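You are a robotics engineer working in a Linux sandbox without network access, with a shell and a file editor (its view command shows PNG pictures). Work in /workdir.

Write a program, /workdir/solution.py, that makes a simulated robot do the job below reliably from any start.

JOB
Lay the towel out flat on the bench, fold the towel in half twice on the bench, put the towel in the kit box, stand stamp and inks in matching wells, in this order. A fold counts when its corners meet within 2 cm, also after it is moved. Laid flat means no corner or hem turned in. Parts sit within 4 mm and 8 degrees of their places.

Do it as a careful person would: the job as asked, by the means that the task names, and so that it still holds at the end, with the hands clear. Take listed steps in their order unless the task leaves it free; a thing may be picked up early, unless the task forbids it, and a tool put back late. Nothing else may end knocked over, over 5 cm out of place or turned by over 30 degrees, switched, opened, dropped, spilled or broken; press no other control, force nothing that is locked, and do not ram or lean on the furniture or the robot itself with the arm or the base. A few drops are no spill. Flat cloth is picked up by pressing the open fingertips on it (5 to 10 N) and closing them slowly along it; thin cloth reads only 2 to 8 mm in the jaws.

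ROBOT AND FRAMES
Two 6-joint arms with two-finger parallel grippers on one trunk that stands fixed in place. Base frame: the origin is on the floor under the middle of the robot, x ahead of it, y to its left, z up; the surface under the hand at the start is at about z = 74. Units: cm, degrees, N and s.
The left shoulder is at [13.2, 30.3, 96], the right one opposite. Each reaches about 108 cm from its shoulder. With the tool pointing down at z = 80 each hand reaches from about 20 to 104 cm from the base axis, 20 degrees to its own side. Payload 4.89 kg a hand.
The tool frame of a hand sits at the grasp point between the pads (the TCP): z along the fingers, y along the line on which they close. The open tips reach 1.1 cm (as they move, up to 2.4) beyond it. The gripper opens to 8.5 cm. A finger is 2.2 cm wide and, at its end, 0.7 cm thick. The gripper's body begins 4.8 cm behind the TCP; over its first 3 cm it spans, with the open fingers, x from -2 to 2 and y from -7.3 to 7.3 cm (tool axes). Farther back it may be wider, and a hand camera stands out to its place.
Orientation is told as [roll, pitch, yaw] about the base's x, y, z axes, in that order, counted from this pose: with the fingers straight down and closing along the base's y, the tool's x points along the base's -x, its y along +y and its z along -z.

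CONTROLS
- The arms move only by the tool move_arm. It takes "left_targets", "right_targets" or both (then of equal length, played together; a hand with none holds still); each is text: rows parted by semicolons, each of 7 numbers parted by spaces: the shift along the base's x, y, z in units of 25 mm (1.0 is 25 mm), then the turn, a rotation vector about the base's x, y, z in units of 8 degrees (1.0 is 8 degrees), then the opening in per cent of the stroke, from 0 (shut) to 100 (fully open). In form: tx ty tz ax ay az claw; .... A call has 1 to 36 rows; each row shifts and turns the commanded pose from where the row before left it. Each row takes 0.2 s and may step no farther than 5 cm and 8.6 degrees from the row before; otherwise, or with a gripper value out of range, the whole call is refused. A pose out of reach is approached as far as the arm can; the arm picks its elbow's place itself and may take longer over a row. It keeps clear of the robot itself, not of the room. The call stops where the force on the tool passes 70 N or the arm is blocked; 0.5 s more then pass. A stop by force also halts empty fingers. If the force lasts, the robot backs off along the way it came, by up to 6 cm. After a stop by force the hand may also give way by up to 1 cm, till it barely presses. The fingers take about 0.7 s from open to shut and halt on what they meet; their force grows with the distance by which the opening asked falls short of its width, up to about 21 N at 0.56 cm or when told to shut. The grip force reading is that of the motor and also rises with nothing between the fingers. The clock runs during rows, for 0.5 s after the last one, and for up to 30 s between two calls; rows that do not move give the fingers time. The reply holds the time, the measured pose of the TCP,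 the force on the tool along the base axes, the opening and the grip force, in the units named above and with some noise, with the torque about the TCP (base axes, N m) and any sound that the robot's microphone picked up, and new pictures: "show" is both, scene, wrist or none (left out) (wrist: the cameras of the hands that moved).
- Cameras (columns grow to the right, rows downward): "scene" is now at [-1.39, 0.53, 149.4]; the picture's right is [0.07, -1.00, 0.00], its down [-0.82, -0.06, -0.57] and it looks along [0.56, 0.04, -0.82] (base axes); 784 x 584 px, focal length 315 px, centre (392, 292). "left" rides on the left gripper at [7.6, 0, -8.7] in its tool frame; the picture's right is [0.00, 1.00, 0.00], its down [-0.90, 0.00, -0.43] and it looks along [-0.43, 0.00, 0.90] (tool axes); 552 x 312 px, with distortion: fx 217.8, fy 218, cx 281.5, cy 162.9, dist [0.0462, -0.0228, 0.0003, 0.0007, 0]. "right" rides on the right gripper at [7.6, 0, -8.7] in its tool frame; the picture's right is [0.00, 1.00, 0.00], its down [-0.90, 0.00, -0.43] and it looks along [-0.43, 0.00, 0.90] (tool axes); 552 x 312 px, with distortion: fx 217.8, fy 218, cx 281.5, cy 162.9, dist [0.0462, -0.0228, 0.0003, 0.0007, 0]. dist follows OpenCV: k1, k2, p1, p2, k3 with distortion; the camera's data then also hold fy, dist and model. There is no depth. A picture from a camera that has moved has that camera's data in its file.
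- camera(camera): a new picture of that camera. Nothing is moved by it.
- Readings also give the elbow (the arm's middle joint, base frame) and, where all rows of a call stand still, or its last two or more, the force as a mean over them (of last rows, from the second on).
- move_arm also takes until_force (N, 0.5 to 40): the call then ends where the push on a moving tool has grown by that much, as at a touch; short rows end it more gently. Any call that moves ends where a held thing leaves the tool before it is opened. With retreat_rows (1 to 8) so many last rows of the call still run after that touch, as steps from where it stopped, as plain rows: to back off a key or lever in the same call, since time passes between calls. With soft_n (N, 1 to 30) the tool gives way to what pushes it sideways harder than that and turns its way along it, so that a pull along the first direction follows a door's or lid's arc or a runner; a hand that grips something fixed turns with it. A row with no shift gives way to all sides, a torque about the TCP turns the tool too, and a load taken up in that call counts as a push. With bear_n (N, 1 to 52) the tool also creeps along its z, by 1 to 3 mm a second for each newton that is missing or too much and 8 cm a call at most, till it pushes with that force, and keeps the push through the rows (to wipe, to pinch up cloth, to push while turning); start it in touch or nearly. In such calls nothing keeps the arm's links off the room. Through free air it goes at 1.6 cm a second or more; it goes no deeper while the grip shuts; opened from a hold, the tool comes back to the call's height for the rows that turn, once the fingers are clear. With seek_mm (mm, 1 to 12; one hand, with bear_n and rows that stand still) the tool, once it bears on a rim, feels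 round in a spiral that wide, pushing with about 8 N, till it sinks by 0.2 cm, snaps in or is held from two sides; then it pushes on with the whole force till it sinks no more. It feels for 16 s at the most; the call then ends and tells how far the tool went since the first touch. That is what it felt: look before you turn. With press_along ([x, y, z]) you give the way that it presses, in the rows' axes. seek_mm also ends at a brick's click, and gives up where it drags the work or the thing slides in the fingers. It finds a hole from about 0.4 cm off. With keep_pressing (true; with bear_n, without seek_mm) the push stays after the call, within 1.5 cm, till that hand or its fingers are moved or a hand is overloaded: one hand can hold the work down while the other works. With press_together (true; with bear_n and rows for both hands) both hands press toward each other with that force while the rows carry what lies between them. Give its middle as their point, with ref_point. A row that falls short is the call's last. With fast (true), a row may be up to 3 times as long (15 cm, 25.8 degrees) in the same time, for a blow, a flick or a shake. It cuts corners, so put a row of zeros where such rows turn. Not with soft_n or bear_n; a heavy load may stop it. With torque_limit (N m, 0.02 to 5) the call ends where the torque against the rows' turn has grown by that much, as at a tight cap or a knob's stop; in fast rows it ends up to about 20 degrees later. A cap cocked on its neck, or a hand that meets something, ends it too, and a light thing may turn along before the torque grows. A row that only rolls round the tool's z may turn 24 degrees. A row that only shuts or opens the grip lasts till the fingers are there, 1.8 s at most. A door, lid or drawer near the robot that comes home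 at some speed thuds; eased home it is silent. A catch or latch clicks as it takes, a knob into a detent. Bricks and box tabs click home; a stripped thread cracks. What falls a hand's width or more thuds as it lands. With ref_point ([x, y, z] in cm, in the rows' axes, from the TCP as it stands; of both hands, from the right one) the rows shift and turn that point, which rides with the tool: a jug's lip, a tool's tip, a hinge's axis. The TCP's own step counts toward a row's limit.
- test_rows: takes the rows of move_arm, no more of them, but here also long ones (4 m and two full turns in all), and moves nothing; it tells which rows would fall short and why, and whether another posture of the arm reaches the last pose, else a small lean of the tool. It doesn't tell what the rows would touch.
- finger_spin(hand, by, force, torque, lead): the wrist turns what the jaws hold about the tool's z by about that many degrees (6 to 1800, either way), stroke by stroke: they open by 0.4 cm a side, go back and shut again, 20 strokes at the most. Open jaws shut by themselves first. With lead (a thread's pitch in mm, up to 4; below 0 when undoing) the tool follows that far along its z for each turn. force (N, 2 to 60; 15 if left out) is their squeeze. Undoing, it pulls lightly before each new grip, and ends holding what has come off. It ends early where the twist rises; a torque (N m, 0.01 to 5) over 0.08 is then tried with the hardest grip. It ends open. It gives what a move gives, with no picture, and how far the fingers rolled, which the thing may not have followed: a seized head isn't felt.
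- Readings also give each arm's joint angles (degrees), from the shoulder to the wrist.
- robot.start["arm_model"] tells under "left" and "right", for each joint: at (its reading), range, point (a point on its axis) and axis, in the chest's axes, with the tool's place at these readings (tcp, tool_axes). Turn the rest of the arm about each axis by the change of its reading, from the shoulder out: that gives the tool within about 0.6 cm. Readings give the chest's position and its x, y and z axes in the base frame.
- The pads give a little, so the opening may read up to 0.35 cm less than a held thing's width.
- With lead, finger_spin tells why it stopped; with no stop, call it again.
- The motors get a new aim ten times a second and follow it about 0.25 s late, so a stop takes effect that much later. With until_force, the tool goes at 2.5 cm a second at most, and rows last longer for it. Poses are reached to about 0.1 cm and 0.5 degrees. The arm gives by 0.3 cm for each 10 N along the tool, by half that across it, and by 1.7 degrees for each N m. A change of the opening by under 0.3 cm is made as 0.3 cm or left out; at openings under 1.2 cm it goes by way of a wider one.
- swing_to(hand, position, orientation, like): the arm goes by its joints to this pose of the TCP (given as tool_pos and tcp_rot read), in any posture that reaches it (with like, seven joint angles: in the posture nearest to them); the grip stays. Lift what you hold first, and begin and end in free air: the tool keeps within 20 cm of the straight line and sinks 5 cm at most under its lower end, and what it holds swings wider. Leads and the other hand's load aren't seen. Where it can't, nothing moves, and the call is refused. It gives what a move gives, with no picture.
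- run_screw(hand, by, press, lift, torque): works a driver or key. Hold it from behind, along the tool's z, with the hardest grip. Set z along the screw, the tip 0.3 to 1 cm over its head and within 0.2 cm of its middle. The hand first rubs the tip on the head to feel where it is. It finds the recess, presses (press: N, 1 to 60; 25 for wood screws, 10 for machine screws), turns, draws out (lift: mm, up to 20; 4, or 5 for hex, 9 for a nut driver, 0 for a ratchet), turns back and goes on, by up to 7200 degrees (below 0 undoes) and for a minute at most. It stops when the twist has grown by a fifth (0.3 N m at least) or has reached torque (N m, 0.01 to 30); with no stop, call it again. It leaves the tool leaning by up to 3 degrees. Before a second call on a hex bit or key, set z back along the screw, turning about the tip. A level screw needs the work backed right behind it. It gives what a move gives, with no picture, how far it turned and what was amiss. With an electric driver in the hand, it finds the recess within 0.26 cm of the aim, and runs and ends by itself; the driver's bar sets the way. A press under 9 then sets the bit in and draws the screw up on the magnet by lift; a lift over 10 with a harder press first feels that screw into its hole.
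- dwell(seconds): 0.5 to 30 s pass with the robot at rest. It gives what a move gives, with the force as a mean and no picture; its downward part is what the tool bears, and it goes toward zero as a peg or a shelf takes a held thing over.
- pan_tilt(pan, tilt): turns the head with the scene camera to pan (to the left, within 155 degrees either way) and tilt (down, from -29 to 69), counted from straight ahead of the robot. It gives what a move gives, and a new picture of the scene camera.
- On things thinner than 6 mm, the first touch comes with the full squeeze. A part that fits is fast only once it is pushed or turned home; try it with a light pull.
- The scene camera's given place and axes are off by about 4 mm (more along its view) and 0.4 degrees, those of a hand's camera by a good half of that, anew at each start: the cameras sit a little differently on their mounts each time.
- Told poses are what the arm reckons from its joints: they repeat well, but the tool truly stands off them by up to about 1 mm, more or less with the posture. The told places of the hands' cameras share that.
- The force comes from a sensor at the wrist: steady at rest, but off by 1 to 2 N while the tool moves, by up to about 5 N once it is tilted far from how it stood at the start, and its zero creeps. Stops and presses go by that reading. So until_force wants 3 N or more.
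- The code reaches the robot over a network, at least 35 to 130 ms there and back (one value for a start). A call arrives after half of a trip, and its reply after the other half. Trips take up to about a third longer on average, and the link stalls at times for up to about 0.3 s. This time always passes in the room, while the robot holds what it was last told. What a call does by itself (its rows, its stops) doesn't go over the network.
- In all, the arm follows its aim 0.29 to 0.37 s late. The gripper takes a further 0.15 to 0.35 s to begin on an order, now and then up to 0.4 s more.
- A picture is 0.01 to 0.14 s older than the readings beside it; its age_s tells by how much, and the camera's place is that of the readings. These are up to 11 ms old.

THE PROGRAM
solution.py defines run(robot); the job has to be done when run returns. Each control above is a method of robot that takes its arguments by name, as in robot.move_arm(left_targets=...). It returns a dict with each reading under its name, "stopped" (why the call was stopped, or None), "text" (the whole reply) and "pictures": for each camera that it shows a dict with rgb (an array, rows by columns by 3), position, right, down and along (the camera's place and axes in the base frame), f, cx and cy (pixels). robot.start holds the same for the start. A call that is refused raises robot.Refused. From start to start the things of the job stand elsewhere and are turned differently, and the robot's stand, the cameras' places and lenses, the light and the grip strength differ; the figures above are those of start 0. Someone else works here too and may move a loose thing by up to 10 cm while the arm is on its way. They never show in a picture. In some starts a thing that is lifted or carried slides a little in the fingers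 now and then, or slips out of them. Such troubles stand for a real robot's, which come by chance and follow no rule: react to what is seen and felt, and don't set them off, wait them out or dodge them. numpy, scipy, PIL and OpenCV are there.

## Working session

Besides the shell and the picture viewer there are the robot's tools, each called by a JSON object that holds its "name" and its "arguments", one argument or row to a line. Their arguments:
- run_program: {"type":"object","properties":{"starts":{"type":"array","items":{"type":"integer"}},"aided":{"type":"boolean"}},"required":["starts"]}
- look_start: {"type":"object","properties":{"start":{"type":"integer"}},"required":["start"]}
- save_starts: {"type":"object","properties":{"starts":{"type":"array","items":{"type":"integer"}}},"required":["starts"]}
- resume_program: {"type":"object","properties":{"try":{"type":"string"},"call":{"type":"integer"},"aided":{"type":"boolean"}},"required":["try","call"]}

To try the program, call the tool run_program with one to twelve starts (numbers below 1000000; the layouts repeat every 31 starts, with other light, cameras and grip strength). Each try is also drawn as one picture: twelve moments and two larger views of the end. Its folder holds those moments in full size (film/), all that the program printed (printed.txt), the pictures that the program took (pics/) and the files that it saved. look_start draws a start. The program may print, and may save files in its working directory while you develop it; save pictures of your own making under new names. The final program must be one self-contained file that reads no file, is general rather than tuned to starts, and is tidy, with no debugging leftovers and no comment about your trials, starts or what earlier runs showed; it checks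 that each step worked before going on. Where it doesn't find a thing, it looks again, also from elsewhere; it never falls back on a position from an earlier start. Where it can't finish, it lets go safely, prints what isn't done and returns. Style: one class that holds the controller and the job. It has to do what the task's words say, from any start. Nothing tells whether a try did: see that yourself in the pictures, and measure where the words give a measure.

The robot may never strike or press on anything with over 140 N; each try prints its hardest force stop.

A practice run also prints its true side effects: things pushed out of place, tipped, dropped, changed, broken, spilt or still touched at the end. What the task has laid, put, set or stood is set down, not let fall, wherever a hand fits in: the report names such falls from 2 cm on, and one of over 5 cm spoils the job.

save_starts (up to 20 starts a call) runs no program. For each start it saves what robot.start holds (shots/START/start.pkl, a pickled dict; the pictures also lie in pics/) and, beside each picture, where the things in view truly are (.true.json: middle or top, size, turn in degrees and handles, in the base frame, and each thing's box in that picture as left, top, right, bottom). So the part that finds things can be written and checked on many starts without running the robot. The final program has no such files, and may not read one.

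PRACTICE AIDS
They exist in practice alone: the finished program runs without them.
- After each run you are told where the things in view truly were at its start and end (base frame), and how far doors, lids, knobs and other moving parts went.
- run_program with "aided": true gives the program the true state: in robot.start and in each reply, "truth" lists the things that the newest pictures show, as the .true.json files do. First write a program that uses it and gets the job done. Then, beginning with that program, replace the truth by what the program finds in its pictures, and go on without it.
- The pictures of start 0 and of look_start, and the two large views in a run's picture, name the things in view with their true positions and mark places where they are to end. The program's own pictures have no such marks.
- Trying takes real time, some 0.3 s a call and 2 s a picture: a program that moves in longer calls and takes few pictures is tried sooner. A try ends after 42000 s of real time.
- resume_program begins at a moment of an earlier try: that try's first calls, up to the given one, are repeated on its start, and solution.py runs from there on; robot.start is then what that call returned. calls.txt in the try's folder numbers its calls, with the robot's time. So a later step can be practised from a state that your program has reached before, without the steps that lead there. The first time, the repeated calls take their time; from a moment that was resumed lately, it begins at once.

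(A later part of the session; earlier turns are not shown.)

{"name": "run_program", "arguments": {
  "starts": [201,204,208,215,217,220,223,224,187,156,182,108],
  "aided": true
}}

```text
start 201: the program ran to its end; ended at 333 s after 145 calls; force stops 0; side effects: none; picture: runs/141_start201/film.png
truly, at the start (base frame, cm): towel middle [83.3, 38.6, 76.4], its own corners [[79.1, 51.1, 74.1], [89.6, 38.6, 74.1], [69.8, 28.1, 74.1], [82.5, 49.4, 75.8]], 16% lying open; bench top [97.3, -24.5, 74.0], turned -90.0 degrees; kit box top [73.8, -16.2, 74.5], turned -90.0 degrees; dot stamp middle [74.3, -44.2, 77.6], turned -176.0 degrees; red ink pot middle [80.9, -43.7, 76.9], turned -86.0 degrees; yellow ink pot middle [67.7, -44.6, 76.9], turned -86.0 degrees; green ink pot middle [61.1, -45.1, 76.9], turned -86.0 degrees; blue ink pot middle [87.5, -43.2, 76.9], turned -86.0 degrees; ink tray middle [74.3, -44.2, 74.5], turned -86.0 degrees; kit box middle [73.8, -19.5, 75.8], turned -90.0 degrees
truly, at the end (base frame, cm): towel middle [65.5, 22.8, 74.2], its own corners [[57.7, -1.2, 74.1], [55.9, 45.6, 74.8], [59.6, 46.3, 74.2], [57.8, -0.8, 74.6]], 52% lying open; bench top [97.3, -24.5, 74.0], turned -90.0 degrees; kit box top [73.8, -16.2, 74.5], turned -90.0 degrees; dot stamp middle [74.3, -44.2, 77.6], turned -176.0 degrees; red ink pot middle [80.9, -43.7, 76.9], turned -86.0 degrees; yellow ink pot middle [67.7, -44.6, 76.9], turned -86.0 degrees; green ink pot middle [61.1, -45.1, 76.9], turned -86.0 degrees; blue ink pot middle [87.5, -43.2, 76.9], turned -86.0 degrees; kit box middle [73.8, -19.5, 75.8], turned -90.0 degrees; ink tray middle [74.3, -44.2, 74.5], turned -86.0 degrees

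start 204: the program ran to its end; ended at 300 s after 122 calls; force stops 0; side effects: none; picture: runs/141_start204/film.png
truly, at the start (base frame, cm): towel middle [58.1, 75.1, 76.6], its own corners [[51.2, 87.0, 74.1], [63.4, 77.6, 74.1], [46.7, 65.7, 74.1], [54.4, 84.2, 78.3]], 18% lying open; bench top [72.3, 15.5, 74.0], turned -90.0 degrees; kit box top [48.8, 23.8, 74.5], turned -90.0 degrees; dot stamp middle [51.6, -2.9, 77.6], turned -175.0 degrees; red ink pot middle [58.2, -2.4, 76.9], turned -85.0 degrees; yellow ink pot middle [46.3, -4.6, 76.9], turned -68.0 degrees; green ink pot middle [38.4, -4.0, 76.9], turned -85.0 degrees; blue ink pot middle [64.7, -1.9, 76.9], turned -85.0 degrees; ink tray middle [51.6, -2.9, 74.5], turned -85.0 degrees; kit box middle [48.8, 20.5, 75.8], turned -90.0 degrees
truly, at the end (base frame, cm): towel middle [79.8, -0.9, 74.2], its own corners [[88.6, -25.2, 74.1], [88.2, 21.6, 74.1], [84.3, 24.1, 74.1], [88.3, -23.2, 74.6]], 53% lying open; bench top [72.3, 15.5, 74.0], turned -90.0 degrees; kit box top [48.8, 23.8, 74.5], turned -90.0 degrees; dot stamp middle [51.6, -2.9, 77.6], turned -175.0 degrees; red ink pot middle [58.2, -2.4, 76.9], turned -85.0 degrees; yellow ink pot middle [46.3, -4.6, 76.9], turned -68.0 degrees; green ink pot middle [38.4, -4.0, 76.9], turned -85.0 degrees; blue ink pot middle [64.7, -1.9, 76.9], turned -85.0 degrees; yellow t-shirt middle [67.0, -42.5, 76.2], its own corners (two of the hem, then the upper outer ends) [[61.9, -44.8, 74.3], [67.4, -41.9, 74.2], [70.2, -48.7, 74.1], [62.6, -31.0, 74.1]], the middle of its top edge [71.5, -39.0, 74.2], 22% lying open

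start 208: the program ran to its end; ended at 342 s after 140 calls; force stops 0; side effects: none; picture: runs/141_start208/film.png
truly, at the start (base frame, cm): towel middle [74.1, 66.5, 76.9], its own corners [[65.5, 76.5, 74.1], [79.3, 69.9, 74.2], [66.8, 53.8, 74.1], [70.6, 76.8, 79.0]], 16% lying open; bench top [77.3, 10.5, 74.0], turned -90.0 degrees; kit box top [53.8, 18.8, 74.5], turned -90.0 degrees; dot stamp middle [54.7, -8.7, 77.6], turned 175.0 degrees; red ink pot middle [61.3, -9.2, 76.9], turned -95.0 degrees; yellow ink pot middle [48.2, -8.1, 76.9], turned -95.0 degrees; green ink pot middle [41.6, -7.6, 76.9], turned -95.0 degrees; blue ink pot middle [66.9, -8.7, 76.9], turned -12.0 degrees; ink tray middle [54.7, -8.7, 74.5], turned -95.0 degrees; kit box middle [53.8, 15.5, 75.8], turned -90.0 degrees
truly, at the end (base frame, cm): towel middle [81.1, -2.5, 74.2], its own corners [[87.0, 22.1, 74.1], [91.9, -24.9, 74.3], [88.7, -26.5, 74.8], [87.4, 21.0, 74.3]], 52% lying open; bench top [77.3, 10.5, 74.0], turned -90.0 degrees; kit box top [53.8, 18.8, 74.5], turned -90.0 degrees; dot stamp middle [54.7, -8.7, 77.6], turned 175.0 degrees; red ink pot middle [61.3, -9.2, 76.9], turned -95.0 degrees; yellow ink pot middle [48.2, -8.1, 76.9], turned -95.0 degrees; green ink pot middle [41.6, -7.6, 76.9], turned -95.0 degrees; blue ink pot middle [66.9, -8.7, 76.9], turned -12.0 degrees; yellow t-shirt middle [72.0, -47.5, 76.2], its own corners (two of the hem, then the upper outer ends) [[66.9, -49.8, 74.3], [72.4, -46.9, 74.2], [75.2, -53.7, 74.1], [67.6, -36.0, 74.1]], the middle of its top edge [76.5, -44.0, 74.2], 22% lying open; ink tray middle [54.7, -8.7, 74.5], turned -95.0 degrees

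start 215: the program ran to its end; ended at 434 s after 178 calls; force stops 0; side effects: none; picture: runs/141_start215/film.png
truly, at the start (base frame, cm): towel middle [75.5, 8.5, 76.5], its own corners [[66.1, 18.9, 74.1], [80.6, 13.0, 74.1], [66.6, -3.4, 74.1], [73.0, 19.3, 76.6]], 18% lying open; bench top [87.3, -54.5, 74.0], turned -90.0 degrees; kit box top [63.8, -46.2, 74.5], turned -90.0 degrees; dot stamp middle [68.6, -71.1, 77.6], turned -175.0 degrees; red ink pot middle [76.4, -71.1, 76.9], turned -84.0 degrees; yellow ink pot middle [62.0, -71.6, 76.9], turned -85.0 degrees; green ink pot middle [55.4, -72.2, 76.9], turned -85.0 degrees; blue ink pot middle [81.7, -70.1, 76.9], turned -85.0 degrees; kit box middle [63.8, -49.5, 75.8], turned -90.0 degrees; ink tray middle [68.6, -71.1, 74.5], turned -85.0 degrees
truly, at the end (base frame, cm): towel middle [62.3, -45.3, 75.0], its own corners [[72.1, -53.5, 74.6], [73.8, -53.6, 75.7], [74.6, -52.3, 74.6], [74.1, -52.1, 74.6]], 25% lying open; bench top [87.3, -54.5, 74.0], turned -90.0 degrees; kit box top [63.8, -46.2, 74.5], turned -90.0 degrees; dot stamp middle [68.6, -71.1, 77.6], turned -175.0 degrees; red ink pot middle [76.4, -71.1, 76.9], turned -84.0 degrees; yellow ink pot middle [62.0, -71.6, 76.9], turned -85.0 degrees; green ink pot middle [55.4, -72.2, 76.9], turned -85.0 degrees; blue ink pot middle [81.7, -70.1, 76.9], turned -85.0 degrees; kit box middle [63.8, -49.5, 75.8], turned -90.0 degrees; ink tray middle [68.6, -71.1, 74.5], turned -85.0 degrees

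start 217: the program ran to its end; ended at 355 s after 147 calls; force stops 0; side effects: none; picture: runs/141_start217/film.png
truly, at the start (base frame, cm): towel middle [58.6, 82.1, 76.2], its own corners [[53.9, 94.4, 74.1], [63.9, 83.2, 74.1], [48.6, 74.0, 74.4], [61.6, 92.4, 74.1]], 18% lying open; bench top [67.3, 15.5, 74.0], turned -90.0 degrees; kit box top [43.8, 23.8, 74.5], turned -90.0 degrees; dot stamp middle [47.8, -0.6, 77.6], turned -175.0 degrees; red ink pot middle [54.4, -0.1, 76.9], turned -85.0 degrees; yellow ink pot middle [41.2, -1.1, 76.9], turned -85.0 degrees; green ink pot middle [34.6, -1.6, 76.9], turned -85.0 degrees; blue ink pot middle [60.9, 0.5, 76.9], turned -85.0 degrees; ink tray middle [47.8, -0.6, 74.5], turned -85.0 degrees; kit box middle [43.8, 20.5, 75.8], turned -90.0 degrees
truly, at the end (base frame, cm): towel middle [78.8, 1.3, 74.2], its own corners [[87.3, 25.4, 74.5], [87.2, -22.1, 74.1], [83.4, -23.3, 74.5], [87.1, 23.5, 75.6]], 52% lying open; bench top [67.3, 15.5, 74.0], turned -90.0 degrees; kit box top [43.8, 23.8, 74.5], turned -90.0 degrees; dot stamp middle [47.8, -0.6, 77.6], turned -175.0 degrees; red ink pot middle [54.4, -0.1, 76.9], turned -85.0 degrees; yellow ink pot middle [41.2, -1.1, 76.9], turned -85.0 degrees; green ink pot middle [34.6, -1.6, 76.9], turned -85.0 degrees; blue ink pot middle [60.9, 0.5, 76.9], turned -85.0 degrees; yellow t-shirt middle [62.0, -42.5, 76.2], its own corners (two of the hem, then the upper outer ends) [[56.9, -44.8, 74.3], [62.4, -41.9, 74.2], [65.2, -48.7, 74.1], [57.6, -31.0, 74.1]], the middle of its top edge [66.5, -39.0, 74.2], 22% lying open

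start 220: the program ran to its end; ended at 436 s after 194 calls; force stops 0; side effects: none; picture: runs/141_start220/film.png
truly, at the start (base frame, cm): towel middle [79.0, 38.4, 76.7], its own corners [[74.9, 51.4, 74.1], [85.2, 40.2, 74.1], [67.4, 31.9, 74.1], [78.8, 51.9, 77.3]], 17% lying open; bench top [82.3, -19.5, 74.0], turned -90.0 degrees; kit box top [58.8, -11.2, 74.5], turned -90.0 degrees; dot stamp middle [59.2, -36.7, 77.8], turned 178.0 degrees; red ink pot middle [67.3, -35.8, 76.9], turned -55.0 degrees; yellow ink pot middle [53.2, -38.3, 76.9], turned -82.0 degrees; green ink pot middle [46.7, -39.2, 76.9], turned -82.0 degrees; blue ink pot middle [72.8, -35.6, 76.9], turned -82.0 degrees; ink tray middle [59.8, -37.4, 74.5], turned -82.0 degrees; kit box middle [58.8, -14.5, 75.8], turned -90.0 degrees
truly, at the end (base frame, cm): towel middle [60.6, 35.3, 74.5], its own corners [[82.0, 54.4, 74.8], [59.1, 38.0, 75.5], [47.9, 8.2, 76.3], [48.4, 52.3, 74.8]], 52% lying open; bench top [82.3, -19.5, 74.0], turned -90.0 degrees; kit box top [58.8, -11.2, 74.5], turned -90.0 degrees; kit box middle [58.8, -14.5, 75.8], turned -90.0 degrees

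start 223: the program ran to its end; ended at 438 s after 188 calls; force stops 0; side effects: none; picture: runs/141_start223/film.png
truly, at the start (base frame, cm): towel middle [79.7, 32.9, 76.8], its own corners [[80.4, 46.1, 74.1], [85.2, 31.4, 74.1], [64.9, 29.6, 74.1], [82.0, 40.7, 78.9]], 17% lying open; bench top [87.3, -24.5, 74.0], turned -90.0 degrees; kit box top [63.8, -16.2, 74.5], turned -90.0 degrees; dot stamp middle [67.1, -43.4, 77.6], turned -81.0 degrees; red ink pot middle [74.3, -41.4, 76.9], turned -80.0 degrees; yellow ink pot middle [61.3, -43.8, 76.9], turned -80.0 degrees; green ink pot middle [54.8, -45.0, 76.9], turned -80.0 degrees; blue ink pot middle [80.8, -40.2, 76.9], turned -80.0 degrees; ink tray middle [67.8, -42.6, 74.5], turned -80.0 degrees; kit box middle [63.8, -19.5, 75.8], turned -90.0 degrees
truly, at the end (base frame, cm): towel middle [63.6, -17.3, 75.0], its own corners [[52.6, -9.3, 75.1], [52.4, -9.4, 74.6], [50.2, -12.2, 74.6], [53.7, -9.5, 76.0]], 25% lying open; bench top [87.3, -24.5, 74.0], turned -90.0 degrees; kit box top [63.8, -16.2, 74.5], turned -90.0 degrees; dot stamp middle [67.1, -43.4, 77.6], turned -81.0 degrees; red ink pot middle [74.3, -41.4, 76.9], turned -80.0 degrees; yellow ink pot middle [61.3, -43.8, 76.9], turned -80.0 degrees; green ink pot middle [54.8, -45.0, 76.9], turned -80.0 degrees; blue ink pot middle [80.8, -40.2, 76.9], turned -80.0 degrees; kit box middle [63.8, -19.5, 75.8], turned -90.0 degrees; ink tray middle [67.8, -42.6, 74.5], turned -80.0 degrees

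start 224: the program ran to its end; ended at 407 s after 170 calls; force stops 0; side effects: none; picture: runs/141_start224/film.png
truly, at the start (base frame, cm): towel middle [60.6, 33.3, 76.6], its own corners [[58.7, 46.6, 74.1], [66.7, 32.7, 74.1], [50.8, 26.0, 74.1], [65.0, 42.6, 76.1]], 16% lying open; bench top [77.3, -24.5, 74.0], turned -90.0 degrees; kit box top [53.8, -16.2, 74.5], turned -90.0 degrees; dot stamp middle [56.8, -43.5, 77.6], turned -176.0 degrees; red ink pot middle [63.4, -43.1, 76.9], turned -86.0 degrees; yellow ink pot middle [50.2, -44.0, 76.9], turned -86.0 degrees; green ink pot middle [43.7, -44.5, 76.9], turned -86.0 degrees; blue ink pot middle [70.0, -42.6, 76.9], turned -86.0 degrees; ink tray middle [56.8, -43.5, 74.5], turned -86.0 degrees; kit box middle [53.8, -19.5, 75.8], turned -90.0 degrees
truly, at the end (base frame, cm): towel middle [55.1, 24.2, 74.2], its own corners [[64.8, 0.5, 74.1], [61.7, 46.1, 74.1], [61.3, 48.1, 74.2], [61.3, 1.1, 74.5]], 54% lying open; bench top [77.3, -24.5, 74.0], turned -90.0 degrees; kit box top [53.8, -16.2, 74.5], turned -90.0 degrees; dot stamp middle [56.8, -43.5, 77.6], turned -176.0 degrees; red ink pot middle [63.4, -43.1, 76.9], turned -86.0 degrees; yellow ink pot middle [50.2, -44.0, 76.9], turned -86.0 degrees; green ink pot middle [43.7, -44.5, 76.9], turned -86.0 degrees; blue ink pot middle [70.0, -42.6, 76.9], turned -86.0 degrees; kit box middle [53.8, -19.5, 75.8], turned -90.0 degrees; ink tray middle [56.8, -43.5, 74.5], turned -86.0 degrees

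start 187: the program ran to its end; ended at 441 s after 187 calls; force stops 0; side effects: none; picture: runs/141_start187/film.png
truly, at the start (base frame, cm): towel middle [75.6, 25.4, 76.8], its own corners [[71.7, 38.5, 74.1], [82.8, 27.7, 74.1], [62.9, 14.8, 74.1], [74.1, 34.4, 78.4]], 15% lying open; bench top [82.3, -29.5, 74.0], turned -90.0 degrees; kit box top [58.8, -21.2, 74.5], turned -90.0 degrees; dot stamp middle [59.9, -47.3, 77.6], turned -177.0 degrees; red ink pot middle [66.5, -47.0, 76.9], turned -87.0 degrees; yellow ink pot middle [53.4, -47.7, 76.9], turned -87.0 degrees; green ink pot middle [46.8, -48.0, 76.9], turned -87.0 degrees; blue ink pot middle [73.1, -46.6, 76.9], turned -87.0 degrees; kit box middle [58.8, -24.5, 75.8], turned -90.0 degrees; ink tray middle [59.9, -47.3, 74.5], turned -87.0 degrees
truly, at the end (base frame, cm): towel middle [58.2, -22.1, 75.0], its own corners [[46.3, -15.6, 74.6], [47.1, -14.1, 75.2], [47.3, -13.1, 74.6], [47.1, -14.3, 74.6]], 25% lying open; bench top [82.3, -29.5, 74.0], turned -90.0 degrees; kit box top [58.8, -21.2, 74.5], turned -90.0 degrees; dot stamp middle [59.9, -47.3, 77.6], turned -177.0 degrees; red ink pot middle [66.5, -47.0, 76.9], turned -87.0 degrees; yellow ink pot middle [53.4, -47.7, 76.9], turned -87.0 degrees; green ink pot middle [46.8, -48.0, 76.9], turned -87.0 degrees; blue ink pot middle [73.1, -46.6, 76.9], turned -87.0 degrees; kit box middle [58.8, -24.5, 75.8], turned -90.0 degrees; ink tray middle [59.9, -47.3, 74.5], turned -87.0 degrees

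start 156: the program ran to its end; ended at 284 s after 122 calls; force stops 0; side effects: none; picture: runs/141_start156/film.png
truly, at the start (base frame, cm): towel middle [75.6, 25.4, 76.8], its own corners [[71.7, 38.5, 74.1], [82.8, 27.7, 74.1], [62.9, 14.8, 74.1], [74.1, 34.4, 78.4]], 15% lying open; bench top [82.3, -29.5, 74.0], turned -90.0 degrees; kit box top [58.8, -21.2, 74.5], turned -90.0 degrees; dot stamp middle [59.9, -47.3, 77.6], turned -177.0 degrees; red ink pot middle [66.5, -47.0, 76.9], turned -87.0 degrees; yellow ink pot middle [53.4, -47.7, 76.9], turned -87.0 degrees; green ink pot middle [46.8, -48.0, 76.9], turned -87.0 degrees; blue ink pot middle [73.1, -46.6, 76.9], turned -87.0 degrees; kit box middle [58.8, -24.5, 75.8], turned -90.0 degrees; ink tray middle [59.9, -47.3, 74.5], turned -87.0 degrees
truly, at the end (base frame, cm): towel middle [54.1, 6.6, 74.5], its own corners [[37.9, 7.2, 73.6], [40.7, 5.0, 74.1], [43.7, -1.8, 74.1], [43.9, -3.7, 74.1]], 30% lying open; bench top [82.3, -29.5, 74.0], turned -90.0 degrees; kit box top [58.8, -21.2, 74.5], turned -90.0 degrees; dot stamp middle [59.9, -47.3, 77.6], turned -177.0 degrees; red ink pot middle [66.5, -47.0, 76.9], turned -87.0 degrees; yellow ink pot middle [53.4, -47.7, 76.9], turned -87.0 degrees; green ink pot middle [46.8, -48.0, 76.9], turned -87.0 degrees; blue ink pot middle [73.1, -46.6, 76.9], turned -87.0 degrees; kit box middle [58.8, -24.5, 75.8], turned -90.0 degrees; ink tray middle [59.9, -47.3, 74.5], turned -87.0 degrees

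start 182: the program ran to its end; ended at 500 s after 202 calls; force stops 0; side effects: none; picture: runs/141_start182/film.png
truly, at the start (base frame, cm): towel middle [68.1, 37.6, 76.2], its own corners [[67.6, 50.8, 74.1], [73.5, 36.9, 74.1], [51.5, 34.9, 74.1], [74.1, 46.7, 74.1]], 20% lying open; bench top [82.3, -19.5, 74.0], turned -90.0 degrees; kit box top [58.8, -11.2, 74.5], turned -90.0 degrees; dot stamp middle [61.0, -39.8, 77.6], turned -78.0 degrees; red ink pot middle [67.8, -39.9, 76.9], turned 178.0 degrees; yellow ink pot middle [53.5, -39.3, 76.9], turned -89.0 degrees; green ink pot middle [46.9, -39.4, 76.9], turned -89.0 degrees; blue ink pot middle [73.7, -39.8, 76.9], turned 107.0 degrees; kit box middle [58.8, -14.5, 75.8], turned -90.0 degrees; ink tray middle [60.1, -39.1, 74.5], turned -89.0 degrees
truly, at the end (base frame, cm): towel middle [59.6, -11.6, 75.0], its own corners [[49.9, -1.9, 74.6], [48.1, -3.8, 75.2], [48.1, -4.2, 74.7], [48.4, -4.5, 74.6]], 26% lying open; bench top [82.3, -19.5, 74.0], turned -90.0 degrees; kit box top [58.8, -11.2, 74.5], turned -90.0 degrees; dot stamp middle [61.0, -39.8, 77.6], turned -78.0 degrees; red ink pot middle [67.8, -39.9, 76.9], turned 178.0 degrees; yellow ink pot middle [53.5, -39.3, 76.9], turned -89.0 degrees; green ink pot middle [46.9, -39.4, 76.9], turned -89.0 degrees; blue ink pot middle [73.7, -39.8, 76.9], turned 107.0 degrees; kit box middle [58.8, -14.5, 75.8], turned -90.0 degrees; ink tray middle [60.1, -39.1, 74.5], turned -89.0 degrees

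start 108: the program ran to its end; ended at 521 s after 210 calls; force stops 0; side effects: none; picture: runs/141_start108/film.png
truly, at the start (base frame, cm): towel middle [83.3, 38.6, 76.4], its own corners [[79.1, 51.1, 74.1], [89.6, 38.6, 74.1], [69.8, 28.1, 74.1], [82.5, 49.4, 75.8]], 16% lying open; bench top [97.3, -24.5, 74.0], turned -90.0 degrees; kit box top [73.8, -16.2, 74.5], turned -90.0 degrees; dot stamp middle [74.3, -44.2, 77.6], turned -176.0 degrees; red ink pot middle [80.9, -43.7, 76.9], turned -86.0 degrees; yellow ink pot middle [67.7, -44.6, 76.9], turned -86.0 degrees; green ink pot middle [61.1, -45.1, 76.9], turned -86.0 degrees; blue ink pot middle [87.5, -43.2, 76.9], turned -86.0 degrees; ink tray middle [74.3, -44.2, 74.5], turned -86.0 degrees; kit box middle [73.8, -19.5, 75.8], turned -90.0 degrees
truly, at the end (base frame, cm): towel middle [72.9, -15.5, 74.9], its own corners [[61.7, -24.3, 74.7], [61.3, -23.4, 74.7], [61.9, -23.5, 74.6], [63.4, -24.8, 75.2]], 27% lying open; bench top [97.3, -24.5, 74.0], turned -90.0 degrees; kit box top [73.8, -16.2, 74.5], turned -90.0 degrees; dot stamp middle [74.3, -44.2, 77.6], turned -176.0 degrees; red ink pot middle [80.9, -43.7, 76.9], turned -86.0 degrees; yellow ink pot middle [67.7, -44.6, 76.9], turned -86.0 degrees; green ink pot middle [61.1, -45.1, 76.9], turned -86.0 degrees; blue ink pot middle [87.5, -43.2, 76.9], turned -86.0 degrees; kit box middle [73.8, -19.5, 75.8], turned -90.0 degrees; ink tray middle [74.3, -44.2, 74.5], turned -86.0 degrees
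```

```bash
cd /workdir && cat > dev/k.sh <<'E'
for d in /workdir/runs/$1_start*; do echo "== ${d##*start}"; grep -E "^>> (${2:-VAR|PLAN|K |LIFTED|ERR|FLAT})" $d/log.txt | cut -c4-170 | awk '{k=$1" "$2; if(k=="K f1.see"&&!s++)next; print}' | sed 's/  */ /g'; done
E
bash dev/k.sh 141
```

```text
== 108
VAR 0
FLAT 143 313
PLAN brink [77.6, 24.3, -2.5]>[73,23,0] c3.3 sense 1/0 span 42.7 drop 14.6 [-90,0,0,30] [-90,0,0,20]
K f1.see 172 [[2.1,0.0,0.2],[0.2,0.5,0.2]] | 2.1/2.1 | top 1.5 w 8.47 8.53
PLAN brink [65.2, 23.2, 89.5]>[80,9,0] c1.7 sense -1/-1 span 15.3 drop 21.5 [-90,7,7,-30] [-90,-21,-21,-20]
K f2.start 173 len -0.4 0.1 -0.1 -0.1 out 0.1 0.3 -0.3 -2.4 at 23.7 15.5 z 0.2 0.0 0.0 0.2 | 47.5/47.5 | top 1.5 w 8.47 8.53
LIFTED 185 right 0.32 0.32
K f2.pin 185 len -0.1 0.3 -0.3 -0.1 out -0.1 0.1 -0.1 -2.0 at 20.8 15.4 z 0.2 0.0 0.0 0.2 | 41.7/41.7 | top 6.4 w 0.32 0.32
K f2.hang 187 len -1.4 -0.4 0.4 -1.1 out -1.5 0.2 -0.2 0.4 at 22.6 15.2 | 5.0/5.0 | top 25.2 w 0.29 0.32
K f2.see 192 len -1.2 -0.4 0.4 -0.9 out -0.0 0.1 -0.1 0.6 at 22.3 15.1 z 0.0 0.2 0.0 0.7 | 1.7/1.7 | top 1.6 w 8.47 4.99
PLAN wall [75.8, 9.5, -4.0]>[81,-16,0] c0.6 sense 1/1 span 13.2 drop 18.4 [-90,-7,-7,0] [90,0,0,20]
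K bx.pin 201 len -1.3 -0.4 0.4 -0.9 out 0.0 0.1 -0.1 0.5 at 17.9 16.1 z 0.0 0.2 0.0 0.7 | 1.7/1.7 | top 4.2 w 0.84 1.48
K bx.hang 203 len -0.0 0.3 -0.3 -2.8 out -0.5 -0.5 0.5 1.4 at 19.8 17.1 | 2.2/3.7 | top 27.8 w 0.75 1.45
K bx.see 210 len -0.4 0.2 -0.2 -1.9 out -0.3 -0.5 0.5 1.0 at 19.0 16.2 z 0.5 0.6 0.6 1.1 | 2.5/2.6 | top 2.9 w 4.96 8.53
== 156
VAR 0
FLAT 71 133
PLAN brink [66.4, 20.2, 1.7]>[58,19,0] c3.0 sense 1/0 span 43.1 drop 14.9 [-90,0,0,30] [-90,0,0,30]
K f1.see 100 [[0.3,-1.6,0.2],[2.4,-0.9,0.2]] | 2.6/2.6 | top 1.5 w 8.53 8.53
PLAN brink [50.2, 19.2, 88.4]>[65,4,0] c1.5 sense -1/-1 span 15.2 drop 21.8 [-90,7,7,-30] [-90,-21,-21,-30]
K f2.start 101 len 0.5 -0.3 0.3 -1.3 out -2.6 -0.2 0.2 -0.2 at 23.7 16.1 z 0.2 0.0 0.0 0.2 | 48.2/48.2 | top 1.5 w 8.53 8.53
LIFTED 113 right 0.2 0.35
K f2.pin 113 len 0.3 -0.4 0.4 -1.3 out -2.7 -0.4 0.4 0.0 at 21.0 15.4 z 0.1 0.0 0.0 0.2 | 42.9/42.9 | top 6.3 w 0.35 0.2
K f2.hang 115 len -4.6 -1.4 1.4 -5.1 out 2.7 -1.1 1.1 4.5 at 26.2 10.8 | 10.1/11.9 | top 25.5 w 0.35 0.2
K f2.see 122 len -4.4 -1.4 1.4 -4.6 out 3.7 -1.1 1.1 5.6 at 26.0 10.7 z 0.0 0.0 -0.5 0.0 | 12.4/12.5 | top 3.1 w 8.53 4.99
ERR 122 truly bad
== 182
VAR 1
FLAT 130 287
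PLAN brink [65.8, 30.6, 2.3]>[58,33,0] c3.4 sense 1/0 span 42.9 drop 14.9 [-90,0,0,30] [-90,0,0,30]
K f1.see 159 [[-0.1,-0.3,0.5],[0.3,-0.1,1.1]] | 0.3/1.1 | top 1.2 w 8.47 8.52
PLAN wall [50.2, 32.9, 89.6]>[59,25,90] c3.3 sense 1/1 span 15.1 drop 21.5 [-90,7,7,30] [-90,-21,-21,30]
K f2.start 160 len -0.1 0.0 -0.0 0.3 out -0.1 0.2 -0.2 -0.1 at 23.6 15.7 z 1.1 0.0 0.0 0.5 | 47.5/47.5 | top 1.2 w 8.47 8.52
LIFTED 172 right 0.43 0.53
K f2.pin 172 len -0.6 0.2 -0.2 0.1 out 0.8 0.4 -0.4 -0.3 at 21.0 15.8 z 1.1 0.0 0.0 0.5 | 42.4/42.4 | top 5.9 w 0.53 0.43
K f2.hang 174 len -1.6 -0.0 0.0 -0.1 out 1.0 -0.1 0.1 0.1 at 22.7 15.9 | 3.6/3.9 | top 28.5 w 0.53 0.43
K f2.see 182 len -1.9 -0.1 0.1 0.2 out 1.5 -0.2 0.2 0.4 at 21.5 16.9 z 0.0 0.1 0.2 0.7 | 2.4/2.5 | top 2.0 w 8.52 4.99
PLAN wall [58.4, 20.2, 88.3]>[65,-11,0] c1.3 sense 1/1 span 13.5 drop 17.8 [-90,-7,-7,30] [90,7,7,10]
K bx.pin 191 len -1.7 -0.2 0.2 0.3 out 1.6 -0.1 0.1 0.3 at 17.3 15.7 z 0.0 0.1 0.2 0.7 | 2.4/2.4 | top 4.4 w 0.53 0.65
K bx.hang 194 len -1.4 0.0 -0.0 -0.2 out 2.3 -0.0 0.0 0.8 at 17.8 15.8 | 4.0/4.2 | top 27.3 w 0.53 0.53
K bx.see 202 len -1.6 -0.1 0.1 0.1 out 2.5 -0.2 0.2 0.5 at 17.2 15.5 z 0.5 0.5 0.6 1.1 | 3.0/3.0 | top 3.0 w 8.47 5.04
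== 187
VAR 0
FLAT 119 244
PLAN brink [68.4, 20.6, 0.3]>[58,19,0] c3.2 sense 1/0 span 43.0 drop 14.9 [-90,0,0,30] [-90,0,0,30]
K f1.see 148 [[2.1,-0.5,0.2],[-0.2,-0.1,0.3]] | 2.2/2.2 | top 1.7 w 8.51 8.51
PLAN brink [50.3, 19.2, 93.1]>[65,4,0] c2.1 sense 1/1 span 15.4 drop 21.4 [-90,-14,-14,30] [90,0,0,30]
K f2.start 149 len -0.2 -0.1 0.1 0.7 out -0.4 -0.6 0.6 -1.4 at 22.8 15.3 z 1.3 1.0 0.0 0.2 | 46.2/46.2 | top 1.7 w 8.51 8.51
LIFTED 161 left 0.36 0.29
K f2.pin 161 len -0.0 0.3 -0.3 0.3 out -0.6 -1.0 1.0 -0.9 at 19.9 15.7 z 0.6 1.0 0.0 0.2 | 40.4/40.4 | top 6.4 w 0.36 0.29
K f2.hang 163 len -1.4 -0.5 0.5 1.0 out -0.0 -1.0 1.0 -0.2 at 21.8 14.3 | 2.4/3.1 | top 25.2 w 0.32 0.29
K f2.see 168 len -1.9 0.1 -0.1 0.3 out 0.2 -0.8 0.9 -0.2 at 21.7 15.9 z 0.0 0.0 0.0 0.4 | 2.3/2.4 | top 2.3 w 8.51 5.0
PLAN wall [60.5, 3.5, 1.1]>[65,-21,0] c0.4 sense 1/1 span 13.2 drop 18.3 [-90,-7,-7,20] [90,0,0,20]
K bx.pin 177 len -2.0 0.1 -0.1 0.4 out 0.2 -0.8 0.8 -0.2 at 17.5 16.8 z 0.0 0.0 0.0 0.4 | 2.3/2.4 | top 3.8 w 1.23 0.76
K bx.hang 179 len 2.0 0.0 0.0 0.2 out -2.2 -0.4 0.4 0.1 at 18.2 16.6 | 2.9/3.4 | top 27.6 w 1.2 0.65
K bx.see 187 len 0.9 0.1 -0.1 0.1 out -1.9 -0.6 0.6 -0.4 at 18.3 16.2 z 0.5 0.5 0.5 1.1 | 2.7/2.7 | top 3.3 w 8.51 5.04
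== 201
VAR 0
FLAT 128 270
PLAN brink [79.8, 23.5, -5.3]>[73,23,0] c3.3 sense 1/0 span 42.9 drop 14.6 [-90,0,0,30] [-90,0,0,20]
ERR 145 truly bad
== 204
VAR 0
FLAT 100 208
PLAN swing [88.6, 4.3, 2.5]>[72,-2,-178] c30.8 sense -1/0 span 42.9 drop 14.9 [-90,0,0,-20] [-90,0,0,-30]
ERR 122 truly bad
== 208
VAR 0
FLAT 120 258
PLAN swing [90.6, 2.5, 3.3]>[74,-3,-177] c32.3 sense -1/0 span 43.4 drop 14.7 [-90,0,0,-10] [-90,0,0,-30]
ERR 140 truly bad
== 215
VAR 1
FLAT 111 228
PLAN brink [70.9, -6.3, -1.5]>[63,-3,0] c1.5 sense 1/0 span 43.2 drop 14.9 [-90,0,0,30] [-90,0,0,30]
K f1.see 140 [[-0.0,0.7,1.3],[-0.0,0.3,0.2]] | 0.7/1.5 | top 1.4 w 8.51 8.51
PLAN brink [55.8, -2.8, 89.1]>[70,-2,0] c5.1 sense -1/-1 span 13.7 drop 21.6 [90,0,0,-30] [-90,-21,-21,-30]
K f2.start 141 len -0.5 0.2 -0.2 0.1 out -0.5 -0.6 0.6 0.6 at 23.6 16.3 z 1.3 0.0 0.0 0.2 | 47.6/47.6 | top 1.4 w 8.51 8.51
LIFTED 153 right 0.39 0.23
K f2.pin 153 len -1.0 0.1 -0.1 -0.3 out 0.1 -0.3 0.3 0.6 at 20.9 16.5 z 1.3 0.0 0.0 0.1 | 41.9/41.9 | top 5.8 w 0.23 0.39
K f2.hang 155 len -2.1 -0.1 0.1 -0.4 out 1.5 -0.1 0.1 0.5 at 22.8 16.3 | 2.0/2.9 | top 25.0 w 0.23 0.39
K f2.see 160 len -1.6 -0.1 0.1 0.1 out 1.5 -0.1 0.1 0.3 at 22.3 16.7 z 0.0 0.1 0.3 0.4 | 2.2/2.2 | top 1.7 w 8.51 4.99
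PLAN down [65.5, -2.2, 0.3]>[57,-46,180] c12.3 sense -1/1 span 13.3 drop 17.6 [-90,-7,-7,-10] [90,0,0,-30]
K bx.pin 169 len -1.6 -0.0 0.0 0.2 out 1.4 -0.1 0.1 0.2 at 17.5 16.5 z 0.0 0.1 0.3 0.4 | 2.2/2.2 | top 3.8 w 1.31 0.71
K bx.hang 171 len -1.4 0.1 -0.1 -1.3 out 1.6 -0.2 0.2 1.8 at 19.0 15.4 | 2.3/2.7 | top 26.6 w 0.69 0.69
K bx.see 178 len -0.5 0.2 -0.2 -2.2 out 1.4 0.1 -0.1 1.3 at 17.5 14.5 z 1.6 0.5 0.5 0.5 | 2.8/2.8 | top 3.5 w 4.97 8.51
== 217
VAR 0
FLAT 127 263
PLAN swing [82.6, -1.2, -2.5]>[70,2,-183] c13.8 sense -1/0 span 43.2 drop 14.9 [-90,0,0,-30] [-90,0,0,-30]
ERR 147 truly bad
== 220
VAR 1
ERR late
== 223
VAR 0
FLAT 120 247
PLAN brink [69.4, 24.0, 2.6]>[64,24,0] c1.6 sense 1/0 span 43.0 drop 14.9 [-90,0,0,30] [-90,0,0,30]
K f1.see 149 [[0.5,0.6,0.9],[-0.9,-0.5,0.7]] | 1.0/1.2 | top 1.4 w 8.52 8.52
PLAN brink [55.7, 24.2, 89.6]>[70,9,0] c1.2 sense 1/1 span 15.1 drop 21.4 [-90,-21,-21,30] [90,0,0,30]
K f2.start 150 len -0.3 0.2 -0.2 -0.8 out 0.6 -0.3 0.3 -0.1 at 23.7 15.4 z 0.8 0.1 0.3 1.2 | 47.3/47.3 | top 1.4 w 8.52 8.52
LIFTED 162 left 0.4 0.36
K f2.pin 162 len -1.1 0.1 -0.1 -0.7 out 1.4 0.0 -0.0 -0.5 at 20.9 15.8 z 0.8 0.1 0.3 1.2 | 41.7/41.7 | top 5.9 w 0.4 0.36
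K f2.hang 164 len -1.2 0.0 0.0 -1.0 out 0.9 -0.3 0.3 0.3 at 22.6 15.7 | 2.8/2.9 | top 24.8 w 0.36 0.36
K f2.see 169 len -0.9 -0.1 0.1 -0.7 out 0.8 -0.3 0.3 0.1 at 22.1 16.5 z 0.0 0.1 0.5 1.4 | 1.4/1.6 | top 1.8 w 8.52 4.96
PLAN wall [65.6, 8.7, 0.1]>[70,-16,0] c0.4 sense 1/1 span 13.0 drop 17.8 [-90,-7,-7,20] [90,0,0,20]
K bx.pin 178 len -1.0 -0.0 0.0 -0.8 out 0.9 -0.3 0.3 0.1 at 17.5 16.3 z 0.0 0.1 0.5 1.4 | 1.5/1.6 | top 4.0 w 1.16 0.64
K bx.hang 180 len 0.9 0.2 -0.2 -1.8 out -2.1 0.1 -0.1 0.5 at 19.0 16.1 | 6.4/7.0 | top 26.6 w 1.08 0.64
K bx.see 188 len 2.3 0.1 -0.1 -1.2 out -2.8 -0.0 0.1 -0.1 at 18.0 15.6 z 0.5 0.5 1.0 1.9 | 4.4/4.6 | top 3.3 w 8.48 5.0
ERR 188 truly bad
== 224
VAR 0
FLAT 151 321
PLAN swing [69.6, 23.5, -0.5]>[48,24,-181] c5.6 sense -1/0 span 43.3 drop 14.9 [-90,0,0,-10] [-90,0,0,-30]
ERR 170 truly bad
```

```bash
cd /workdir && cat dev/st.py; cat > tmp/p1.py <<'E'
import sys,glob,re; sys.path.insert(0,'dev')
from st import *
import numpy as np
np.set_printoptions(precision=1,suppress=True,linewidth=200)
for d in sorted(glob.glob('runs/%s_start*'%sys.argv[1])):
    L=open(d+'/log.txt').read().split('\n')
    i=[k for k,l in enumerate(L) if 'pinch_ridge/stroke' in l]
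    if not i: continue
    l=L[i[0]]; n=int(l.split()[0]); S=states(d); K=C(S,n)
    P=[np.array(eval(m)) for m in re.findall(r' [lr](\[.*?\])',l)]
    u=(K[3]+K[2]-K[0]-K[1])[:2]; u/=np.linalg.norm(u)
    o=[]
    for a,b in((0,3),(1,2)):
        m=(K[a]+K[b])[:2]/2; p=min(P,key=lambda p:np.linalg.norm(p[:2]-m)); o+=[(p[:2]-K[a,:2])@u,(K[b,:2]-p[:2])@u]
    k=[x for x in L if x.startswith('>> K f1.see')]; sk=[x for x in L[:i[0]] if x.startswith('>> SKEW')][-1]
    print(d[-3:],np.array(o),sk[12:],'|',k[0][16:52] if k else '')
E
python3 tmp/p1.py 141; python3 tmp/p1.py 140
```

```text
import pickle,numpy as np,glob,re
np.set_printoptions(precision=1,suppress=True,linewidth=200)
def states(d):
    f=open(d+'/states.pkl','rb'); S={}
    try:
        while 1: n,c,s,t,m=pickle.load(f); S[n]=(s,t)
    except EOFError: return S
def C(S,n): return np.array(S[n][1]['towel']['own_corners'])
def unit(v): return v/np.linalg.norm(v)
def calls(d): return [(int(l.split()[0]),l.split()[3],l) for l in open(d+'/log.txt') if re.match(r'\d+ t\d+ r\d+ \S',l)]
108 [15.6 13.3 15.3 12. ] seen -0.5 -0.5 true -1.4 -0.8 top 1.5 miss  0.6  0.5  0.1  0.3 | [[2.2,0.0,0.2],[0.2,0.5,0.2]] | 2.2/
156 [15.7 14.5 15.9 14.3] een +0.2 +0.1 true +0.1 -0.7 top 1.0 miss  0.1  0.8  0.1  0.3 | [0.3,-1.6,0.2],[2.5,-0.9,0.2]] | 2.7
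182 [14.5 15.4 15.2 15.3] seen +0.0 +0.0 true -0.5 -0.2 top 1.2 miss  0.6  0.5  0.2  0.2 | [[-0.1,-0.4,0.5],[0.3,-0.1,1.1]] | 0
187 [15.1 13.9 12.1 15.3] seen -0.2 +0.2 true -0.3 -2.1 top 0.5 miss  1.2  0.2  0.0  0.5 | [[2.1,-0.6,0.3],[-0.3,-0.1,0.3]] | 2
201 [15.3 15.1 16.6 13.7] seen -0.6 -0.2 true -1.9 -1.5 top 1.5 miss  0.8  1.0  0.6  0.6 | [[0.1,0.4,0.5],[3.7,0.7,-0.6]] | 3.8
204 [16.5 14.3 16.5 14. ] seen -0.1 +0.2 true +0.1 -0.5 top 1.0 miss  0.1  0.4  0.1  0.4 | [[0.2,-2.0,0.5],[3.8,-2.7,0.0]] | 4.
208 [15.3 14.8 16.5 14.2] seen +0.4 -0.1 true -0.7 -0.1 top 0.7 miss  0.4  0.4  0.3  0.1 | [[-0.3,1.1,0.2],[3.3,1.4,0.5]] | 3.6
215 [15.1 15.5 14.7 15.3] seen +0.2 +0.2 true +0.0 -0.2 top 1.1 miss  0.2  0.2  0.3  0.7 | [[-0.0,0.7,1.3],[0.1,0.3,0.2]] | 0.7
217 [16.3 14.6 16.1 14.1] seen +0.4 +0.1 true -0.2 -0.8 top 1.4 miss  0.6  0.1  0.8  0.4 | [[0.1,1.9,1.1],[3.7,1.4,0.4]] | 4.0/
223 [15.5 14.6 15.7 14.6] seen -0.1 +0.3 true -0.2 -0.9 top 1.0 miss  0.5  0.6  0.6  0.2 | [[0.5,0.6,0.9],[-0.9,-0.5,0.7]] | 1.
224 [16.8 13.8 16.1 14.2] seen +0.5 +0.0 true +0.4 -1.0 top 0.9 miss  0.1  0.3  0.2  0.5 | [[3.5,-0.6,0.4],[0.4,-2.0,0.1]] | 3.
201 [15.1 14.9 15.6 14.9] seen +0.2 +0.3 true -0.6 -0.1 top 1.3 miss  0.5  0.3  0.1  0.5 | [[0.3,-0.1,0.4],[0.1,-0.2,0.2]] | 0.
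204 [15.  15.6 15.  14.9] seen -0.5 +0.3 true -0.7 -0.5 top 1.4 miss  0.4  0.8  0.1  0.5 | [[-0.3,0.7,0.0],[0.1,0.1,0.1]] | 0.7
208 [15.  15.2 15.  15.2] seen +0.3 +0.3 true -0.0 -0.5 top 0.9 miss  0.4  0.3  0.5  0.1 | [[-0.1,0.3,0.6],[-0.6,0.6,0.2]] | 0.
215 [15.5 14.9 15.2 15.3] seen +0.2 +0.2 true +0.2 -0.3 top 0.9 miss  0.7  0.0  0.1  0.3 | [[0.1,0.3,0.2],[-0.3,0.3,0.1]] | 0.4
217 [14.9 16.  15.  15.2] een -0.4 +0.2 true -0.1 +0.3 top 0.6 miss  0.2  0.1  0.2  0.4 | 
220 [15.  15.1 15.4 15. ] een +0.3 -0.0 true -0.6 -0.3 top 1.0 miss  0.4  0.0  0.5  0.7 | [[0.0,-0.2,1.1],[0.2,0.1,0.1]] | 0.2
223 [15.4 14.8 15.  15.4] seen -0.6 -0.3 true +0.2 -0.9 top 1.1 miss  0.4  0.5  0.3  0.1 | [[0.1,0.5,0.9],[-0.0,0.4,0.3]] | 0.5
224 [15.4 15.  14.7 15.1] seen +0.5 -0.1 true -0.5 -1.1 top 1.0 miss  0.6  0.4  0.5  0.4 | [[-0.3,0.1,0.3],[-0.2,0.0,0.3]] | 0.
```

```bash
cd /workdir && cat dev/mont.py | head -20; grep -nE "^(16[0-9]|17[0-9]|18[0-9]) " runs/141_start223/log.txt | cut -d: -f2 | cut -c1-200; python3 dev/mont.py 141_start223:168,169,187,188 141_start182:181,182
```

```text
import sys,glob,cv2,numpy as np
# mont.py RUN pattern... -> tmp/a.png
fs=[]
for a in sys.argv[1:]:
    r,p=a.split(':')
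    for q in p.split(','): fs+=sorted(glob.glob(f'/workdir/runs/{r}_*/pics/*{q}*.png'))
T=[]
for f in fs:
    im=cv2.imread(f)
    if 'scene' in f: im=cv2.resize(im[150:358,180:548],(552,312))
    cv2.putText(im,f.split('/')[3][:3]+' '+f.split('/')[-1][:-4],(3,14),0,.5,(0,0,255)); T.append(im)
n=3 if len(T)>4 else 2
while len(T)%n: T.append(0*T[0])
cv2.imwrite('/workdir/tmp/a.png',np.vstack([np.hstack(T[i:i+n]) for i in range(0,len(T),n)]))
160 t362 r774 lift_and_lay/pick_up/pinch_ridge right 
161 t364 r784 fold_across/lift_and_lay/pick_up  l[49.1,24.7,78.5,-0.4,20.6,-0.2] F[1.5,0.7,-0.4] w0.4 r[63.2,24.6,78.5,179.5,0.1,-0.2] F[-1.5,0.9,-0.8] w0.36 
162 t364 r784 fold_across/lift_and_lay/pick_up left 
163 t366 r790 fold_across/lift_and_lay/fly  l[49.2,24.7,80.0,-0.4,21.2,-0.3] F[2.2,0.5,-0.4] w0.4 r[63.3,24.6,80.0,180.0,0.0,0.4] F[-2.3,0.5,-0.5] w0.36 
164 t372 r819 lift_and_lay/fly/carry  l[41.7,16.7,97.4,-90.2,0.1,-21.0] F[0.9,-2.9,-0.7] w0.36 r[41.7,2.4,97.4,90.1,-0.1,0.4] F[-0.1,4.4,-1.0] w0.36 
165 t379 r854 fly/draw_down/carry  l[70.1,16.7,75.2,-84.5,-28.7,-22.1] F[-0.9,-5.3,-0.2] w0.36 r[70.1,2.5,75.3,89.7,-29.7,0.2] F[-1.6,6.2,-0.4] w0.36 
166 t382 r863 lift_and_lay/release_ridge/set_jaws  l[70.0,16.6,75.2,-84.5,-28.5,-22.2] F[-0.5,-0.9,-0.2] w1.76 r[70.0,2.5,75.3,89.8,-29.7,0.1] F[-1.3,2.1,-0.3] w1.76 
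167 t385 r867 fold_across/lift_and_lay/release_ridge  l[70.2,28.9,87.0,-84.1,-14.3,-10.9] F[0.2,-0.9,0.3] w4.96 r[70.2,-9.6,86.9,89.7,-15.4,-0.2] F[-0.4,1.6,-0.5] w4.96 
168 t388 r868 find_towel/look_at/travel  l[60.5,6.8,98.6,-90.2,-0.2,0.2] F[0.2,0.9,0.3] w8.52 
169 t388 r869 fold_across/find_towel/look_at left 
170 t391 r871 find_box/views_over/travel  r[63.5,-28.9,102.5,90.2,0.2,0.0] F[-0.3,0.2,-0.4] w4.96 
171 t391 r871 box_towel/find_box/views_over right 
172 t391 r876 box_towel/lift_and_lay scene 
173 t396 r877 lift_and_lay/pick_up/travel  l[65.6,27.2,87.0,-89.7,0.2,-3.4] F[0.7,-1.0,1.0] w4.64 r[65.7,-9.8,87.0,90.2,0.2,-0.1] F[-0.7,-0.1,-0.5] w4.56 
174 t398 r878 box_towel/lift_and_lay/pick_up  l[65.6,15.1,81.0,-89.9,0.0,-7.2] F[-0.1,0.9,0.0] w4.64 r[65.6,2.2,81.0,90.2,-0.0,0.2] F[-0.2,0.3,0.0] w4.56 
175 t399 r878 lift_and_lay/pick_up/pinch_crease  l[69.3,15.3,77.0,-90.0,-2.9,-6.8] F[-0.3,-0.3,0.5] w7.32 r[69.3,2.1,77.0,89.8,-3.0,0.0] F[-0.5,0.4,-0.3] w7.36 
176 t402 r882 pick_up/pinch_crease/settle  l[69.3,15.2,73.5,-90.0,-3.0,-6.8] F[0.1,-0.1,1.5] w7.36 stopped in row 12 (left hand)
177 t405 r890 pick_up/pinch_crease/settle  r[69.3,2.1,73.3,89.9,-2.8,0.0] F[-0.3,0.7,0.6] w7.36 stopped in row 12 (right hand)
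178 t409 r913 pick_up/pinch_crease/stroke  l[65.9,15.1,74.5,-90.1,-6.1,-7.2] F[2.7,-2.3,10.4] w1.16 r[65.9,2.3,74.2,89.6,-6.3,0.3] F[2.8,3.1,9.3] w0.64 
179 t411 r927 box_towel/lift_and_lay/fly  l[65.4,15.3,79.5,-90.0,-0.5,-6.8] F[0.5,-0.9,0.0] w1.08 r[65.5,2.0,79.5,90.1,-0.2,-0.6] F[-0.4,2.0,-0.9] w0.64 
180 t418 r959 lift_and_lay/fly/carry  l[45.7,-10.9,97.4,-89.6,0.2,-6.8] F[0.2,0.4,0.2] w1.08 r[45.7,-24.1,97.4,90.1,-0.1,-0.0] F[0.2,1.1,-1.3] w0.64 
181 t425 r991 fly/draw_down/carry  l[70.5,-10.9,75.8,-88.9,-19.9,-7.2] F[-0.4,-0.3,0.0] w1.08 r[70.6,-24.1,75.8,90.2,-19.6,0.3] F[-0.1,2.7,-0.6] w0.6 
182 t426 r997 lift_and_lay/release_ridge/set_jaws  l[70.5,-10.9,75.8,-89.0,-19.8,-7.2] F[-0.2,0.4,0.0] w1.8 r[70.5,-24.1,75.8,90.2,-20.1,0.3] F[-0.4,1.7,-0.7] w1.8 
183 t429 r1003 box_towel/lift_and_lay/release_ridge  l[70.5,1.0,86.9,-88.8,-10.1,-3.5] F[0.5,-0.7,0.3] w5.0 r[70.6,-36.1,87.0,90.1,-9.7,0.1] F[-1.2,0.7,-0.7] w5.0 
184 t432 r1004 find_box/views_over/travel  r[63.5,-28.9,102.5,90.1,-0.3,-0.1] F[0.3,0.3,-0.3] w5.0 
185 t432 r1004 box_towel/find_box/views_over right 
186 t435 r1006 look_at/travel/make_way  r[48.0,-38.0,100.0,0.1,0.3,0.1] F[-0.5,0.5,-0.7] w5.0 
187 t438 r1007 find_towel/look_at/travel  l[64.7,-18.5,98.6,-90.3,-0.2,0.1] F[-0.4,-0.3,0.2] w8.48 
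188 t438 r1008 box_towel/find_towel/look_at left Traceback (most recent call last):
  File "/workdir/dev/mont.py", line 14, in <module>
    cv2.imwrite('/workdir/tmp/a.png',np.vstack([np.hstack(T[i:i+n]) for i in range(0,len(T),n)]))
                                     ~~~~~~~~~^^^^^^^^^^^^^^^^^^^^^^^^^^^^^^^^^^^^^^^^^^^^^^^^^^
    return _nx.concatenate(arrs, 0, dtype=dtype, casting=casting)
           ~~~~~~~~~~~~~~~^^^^^^^^^^^^^^^^^^^^^^^^^^^^^^^^^^^^^^^
ValueError: need at least one array to concatenate
```

View /workdir/tmp/a.png

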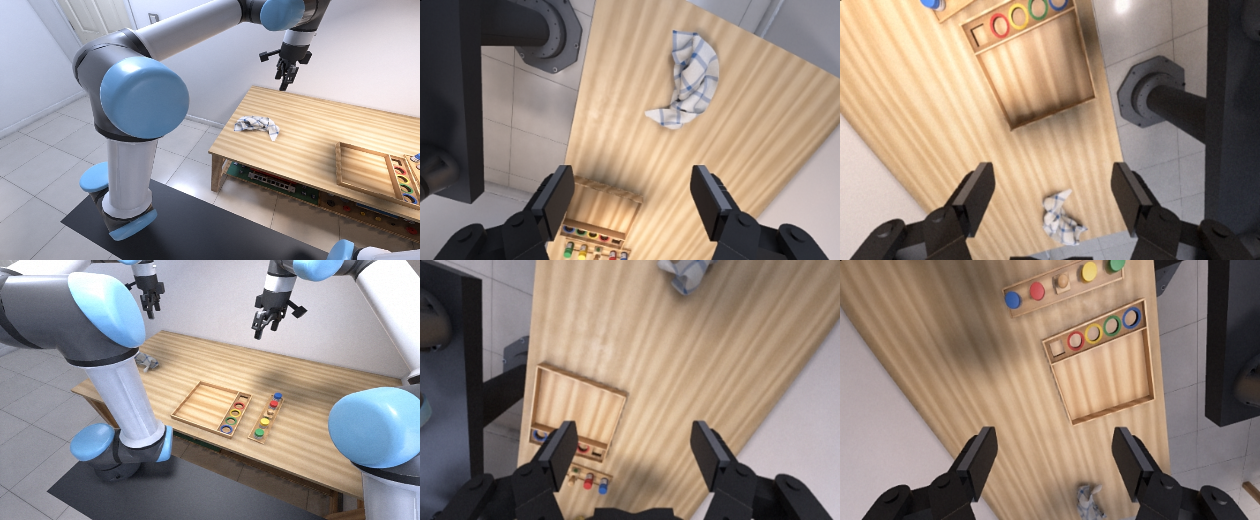

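```bash
cd /workdir && sed -i "s#runs/{r}_\*/pics/\*{q}\*#runs/{r}*/pics/{q}*#" dev/mont.py && ls runs/141_start223/pics | grep png | tail -12 | tr '\n' ' '; cat dev/zoom.py
```

```text
181_right.png 182_scene.png 188_left.png 189_right.png 192_left.png 193_right.png 195_left.png 203_left.png 205_right.png 206_scene.png 220_right.png 223_left.png import sys,glob,cv2,numpy as np
fs=[]
for a in sys.argv[1:]:
    r,p=a.split(':')
    for q in p.split(','): fs+=sorted(glob.glob(f'/workdir/runs/{r}*/pics/*{q}*.png'))
T=[]
for f in fs:
    im=cv2.imread(f)[130:250,180:390]; im=(255*(im/255)**.6).astype(np.uint8); im=cv2.resize(im,None,fx=2.5,fy=2.5,interpolation=cv2.INTER_CUBIC)
    cv2.putText(im,f.split('/')[3]+' '+f.split('/')[-1][:-4],(3,14),0,.5,(0,0,255)); T.append(im)
n=3 if len(T)>6 else 2
while len(T)%n: T.append(0*T[0])
cv2.imwrite('/workdir/tmp/a.png',np.vstack([np.hstack(T[i:i+n]) for i in range(0,len(T),n)]))
```

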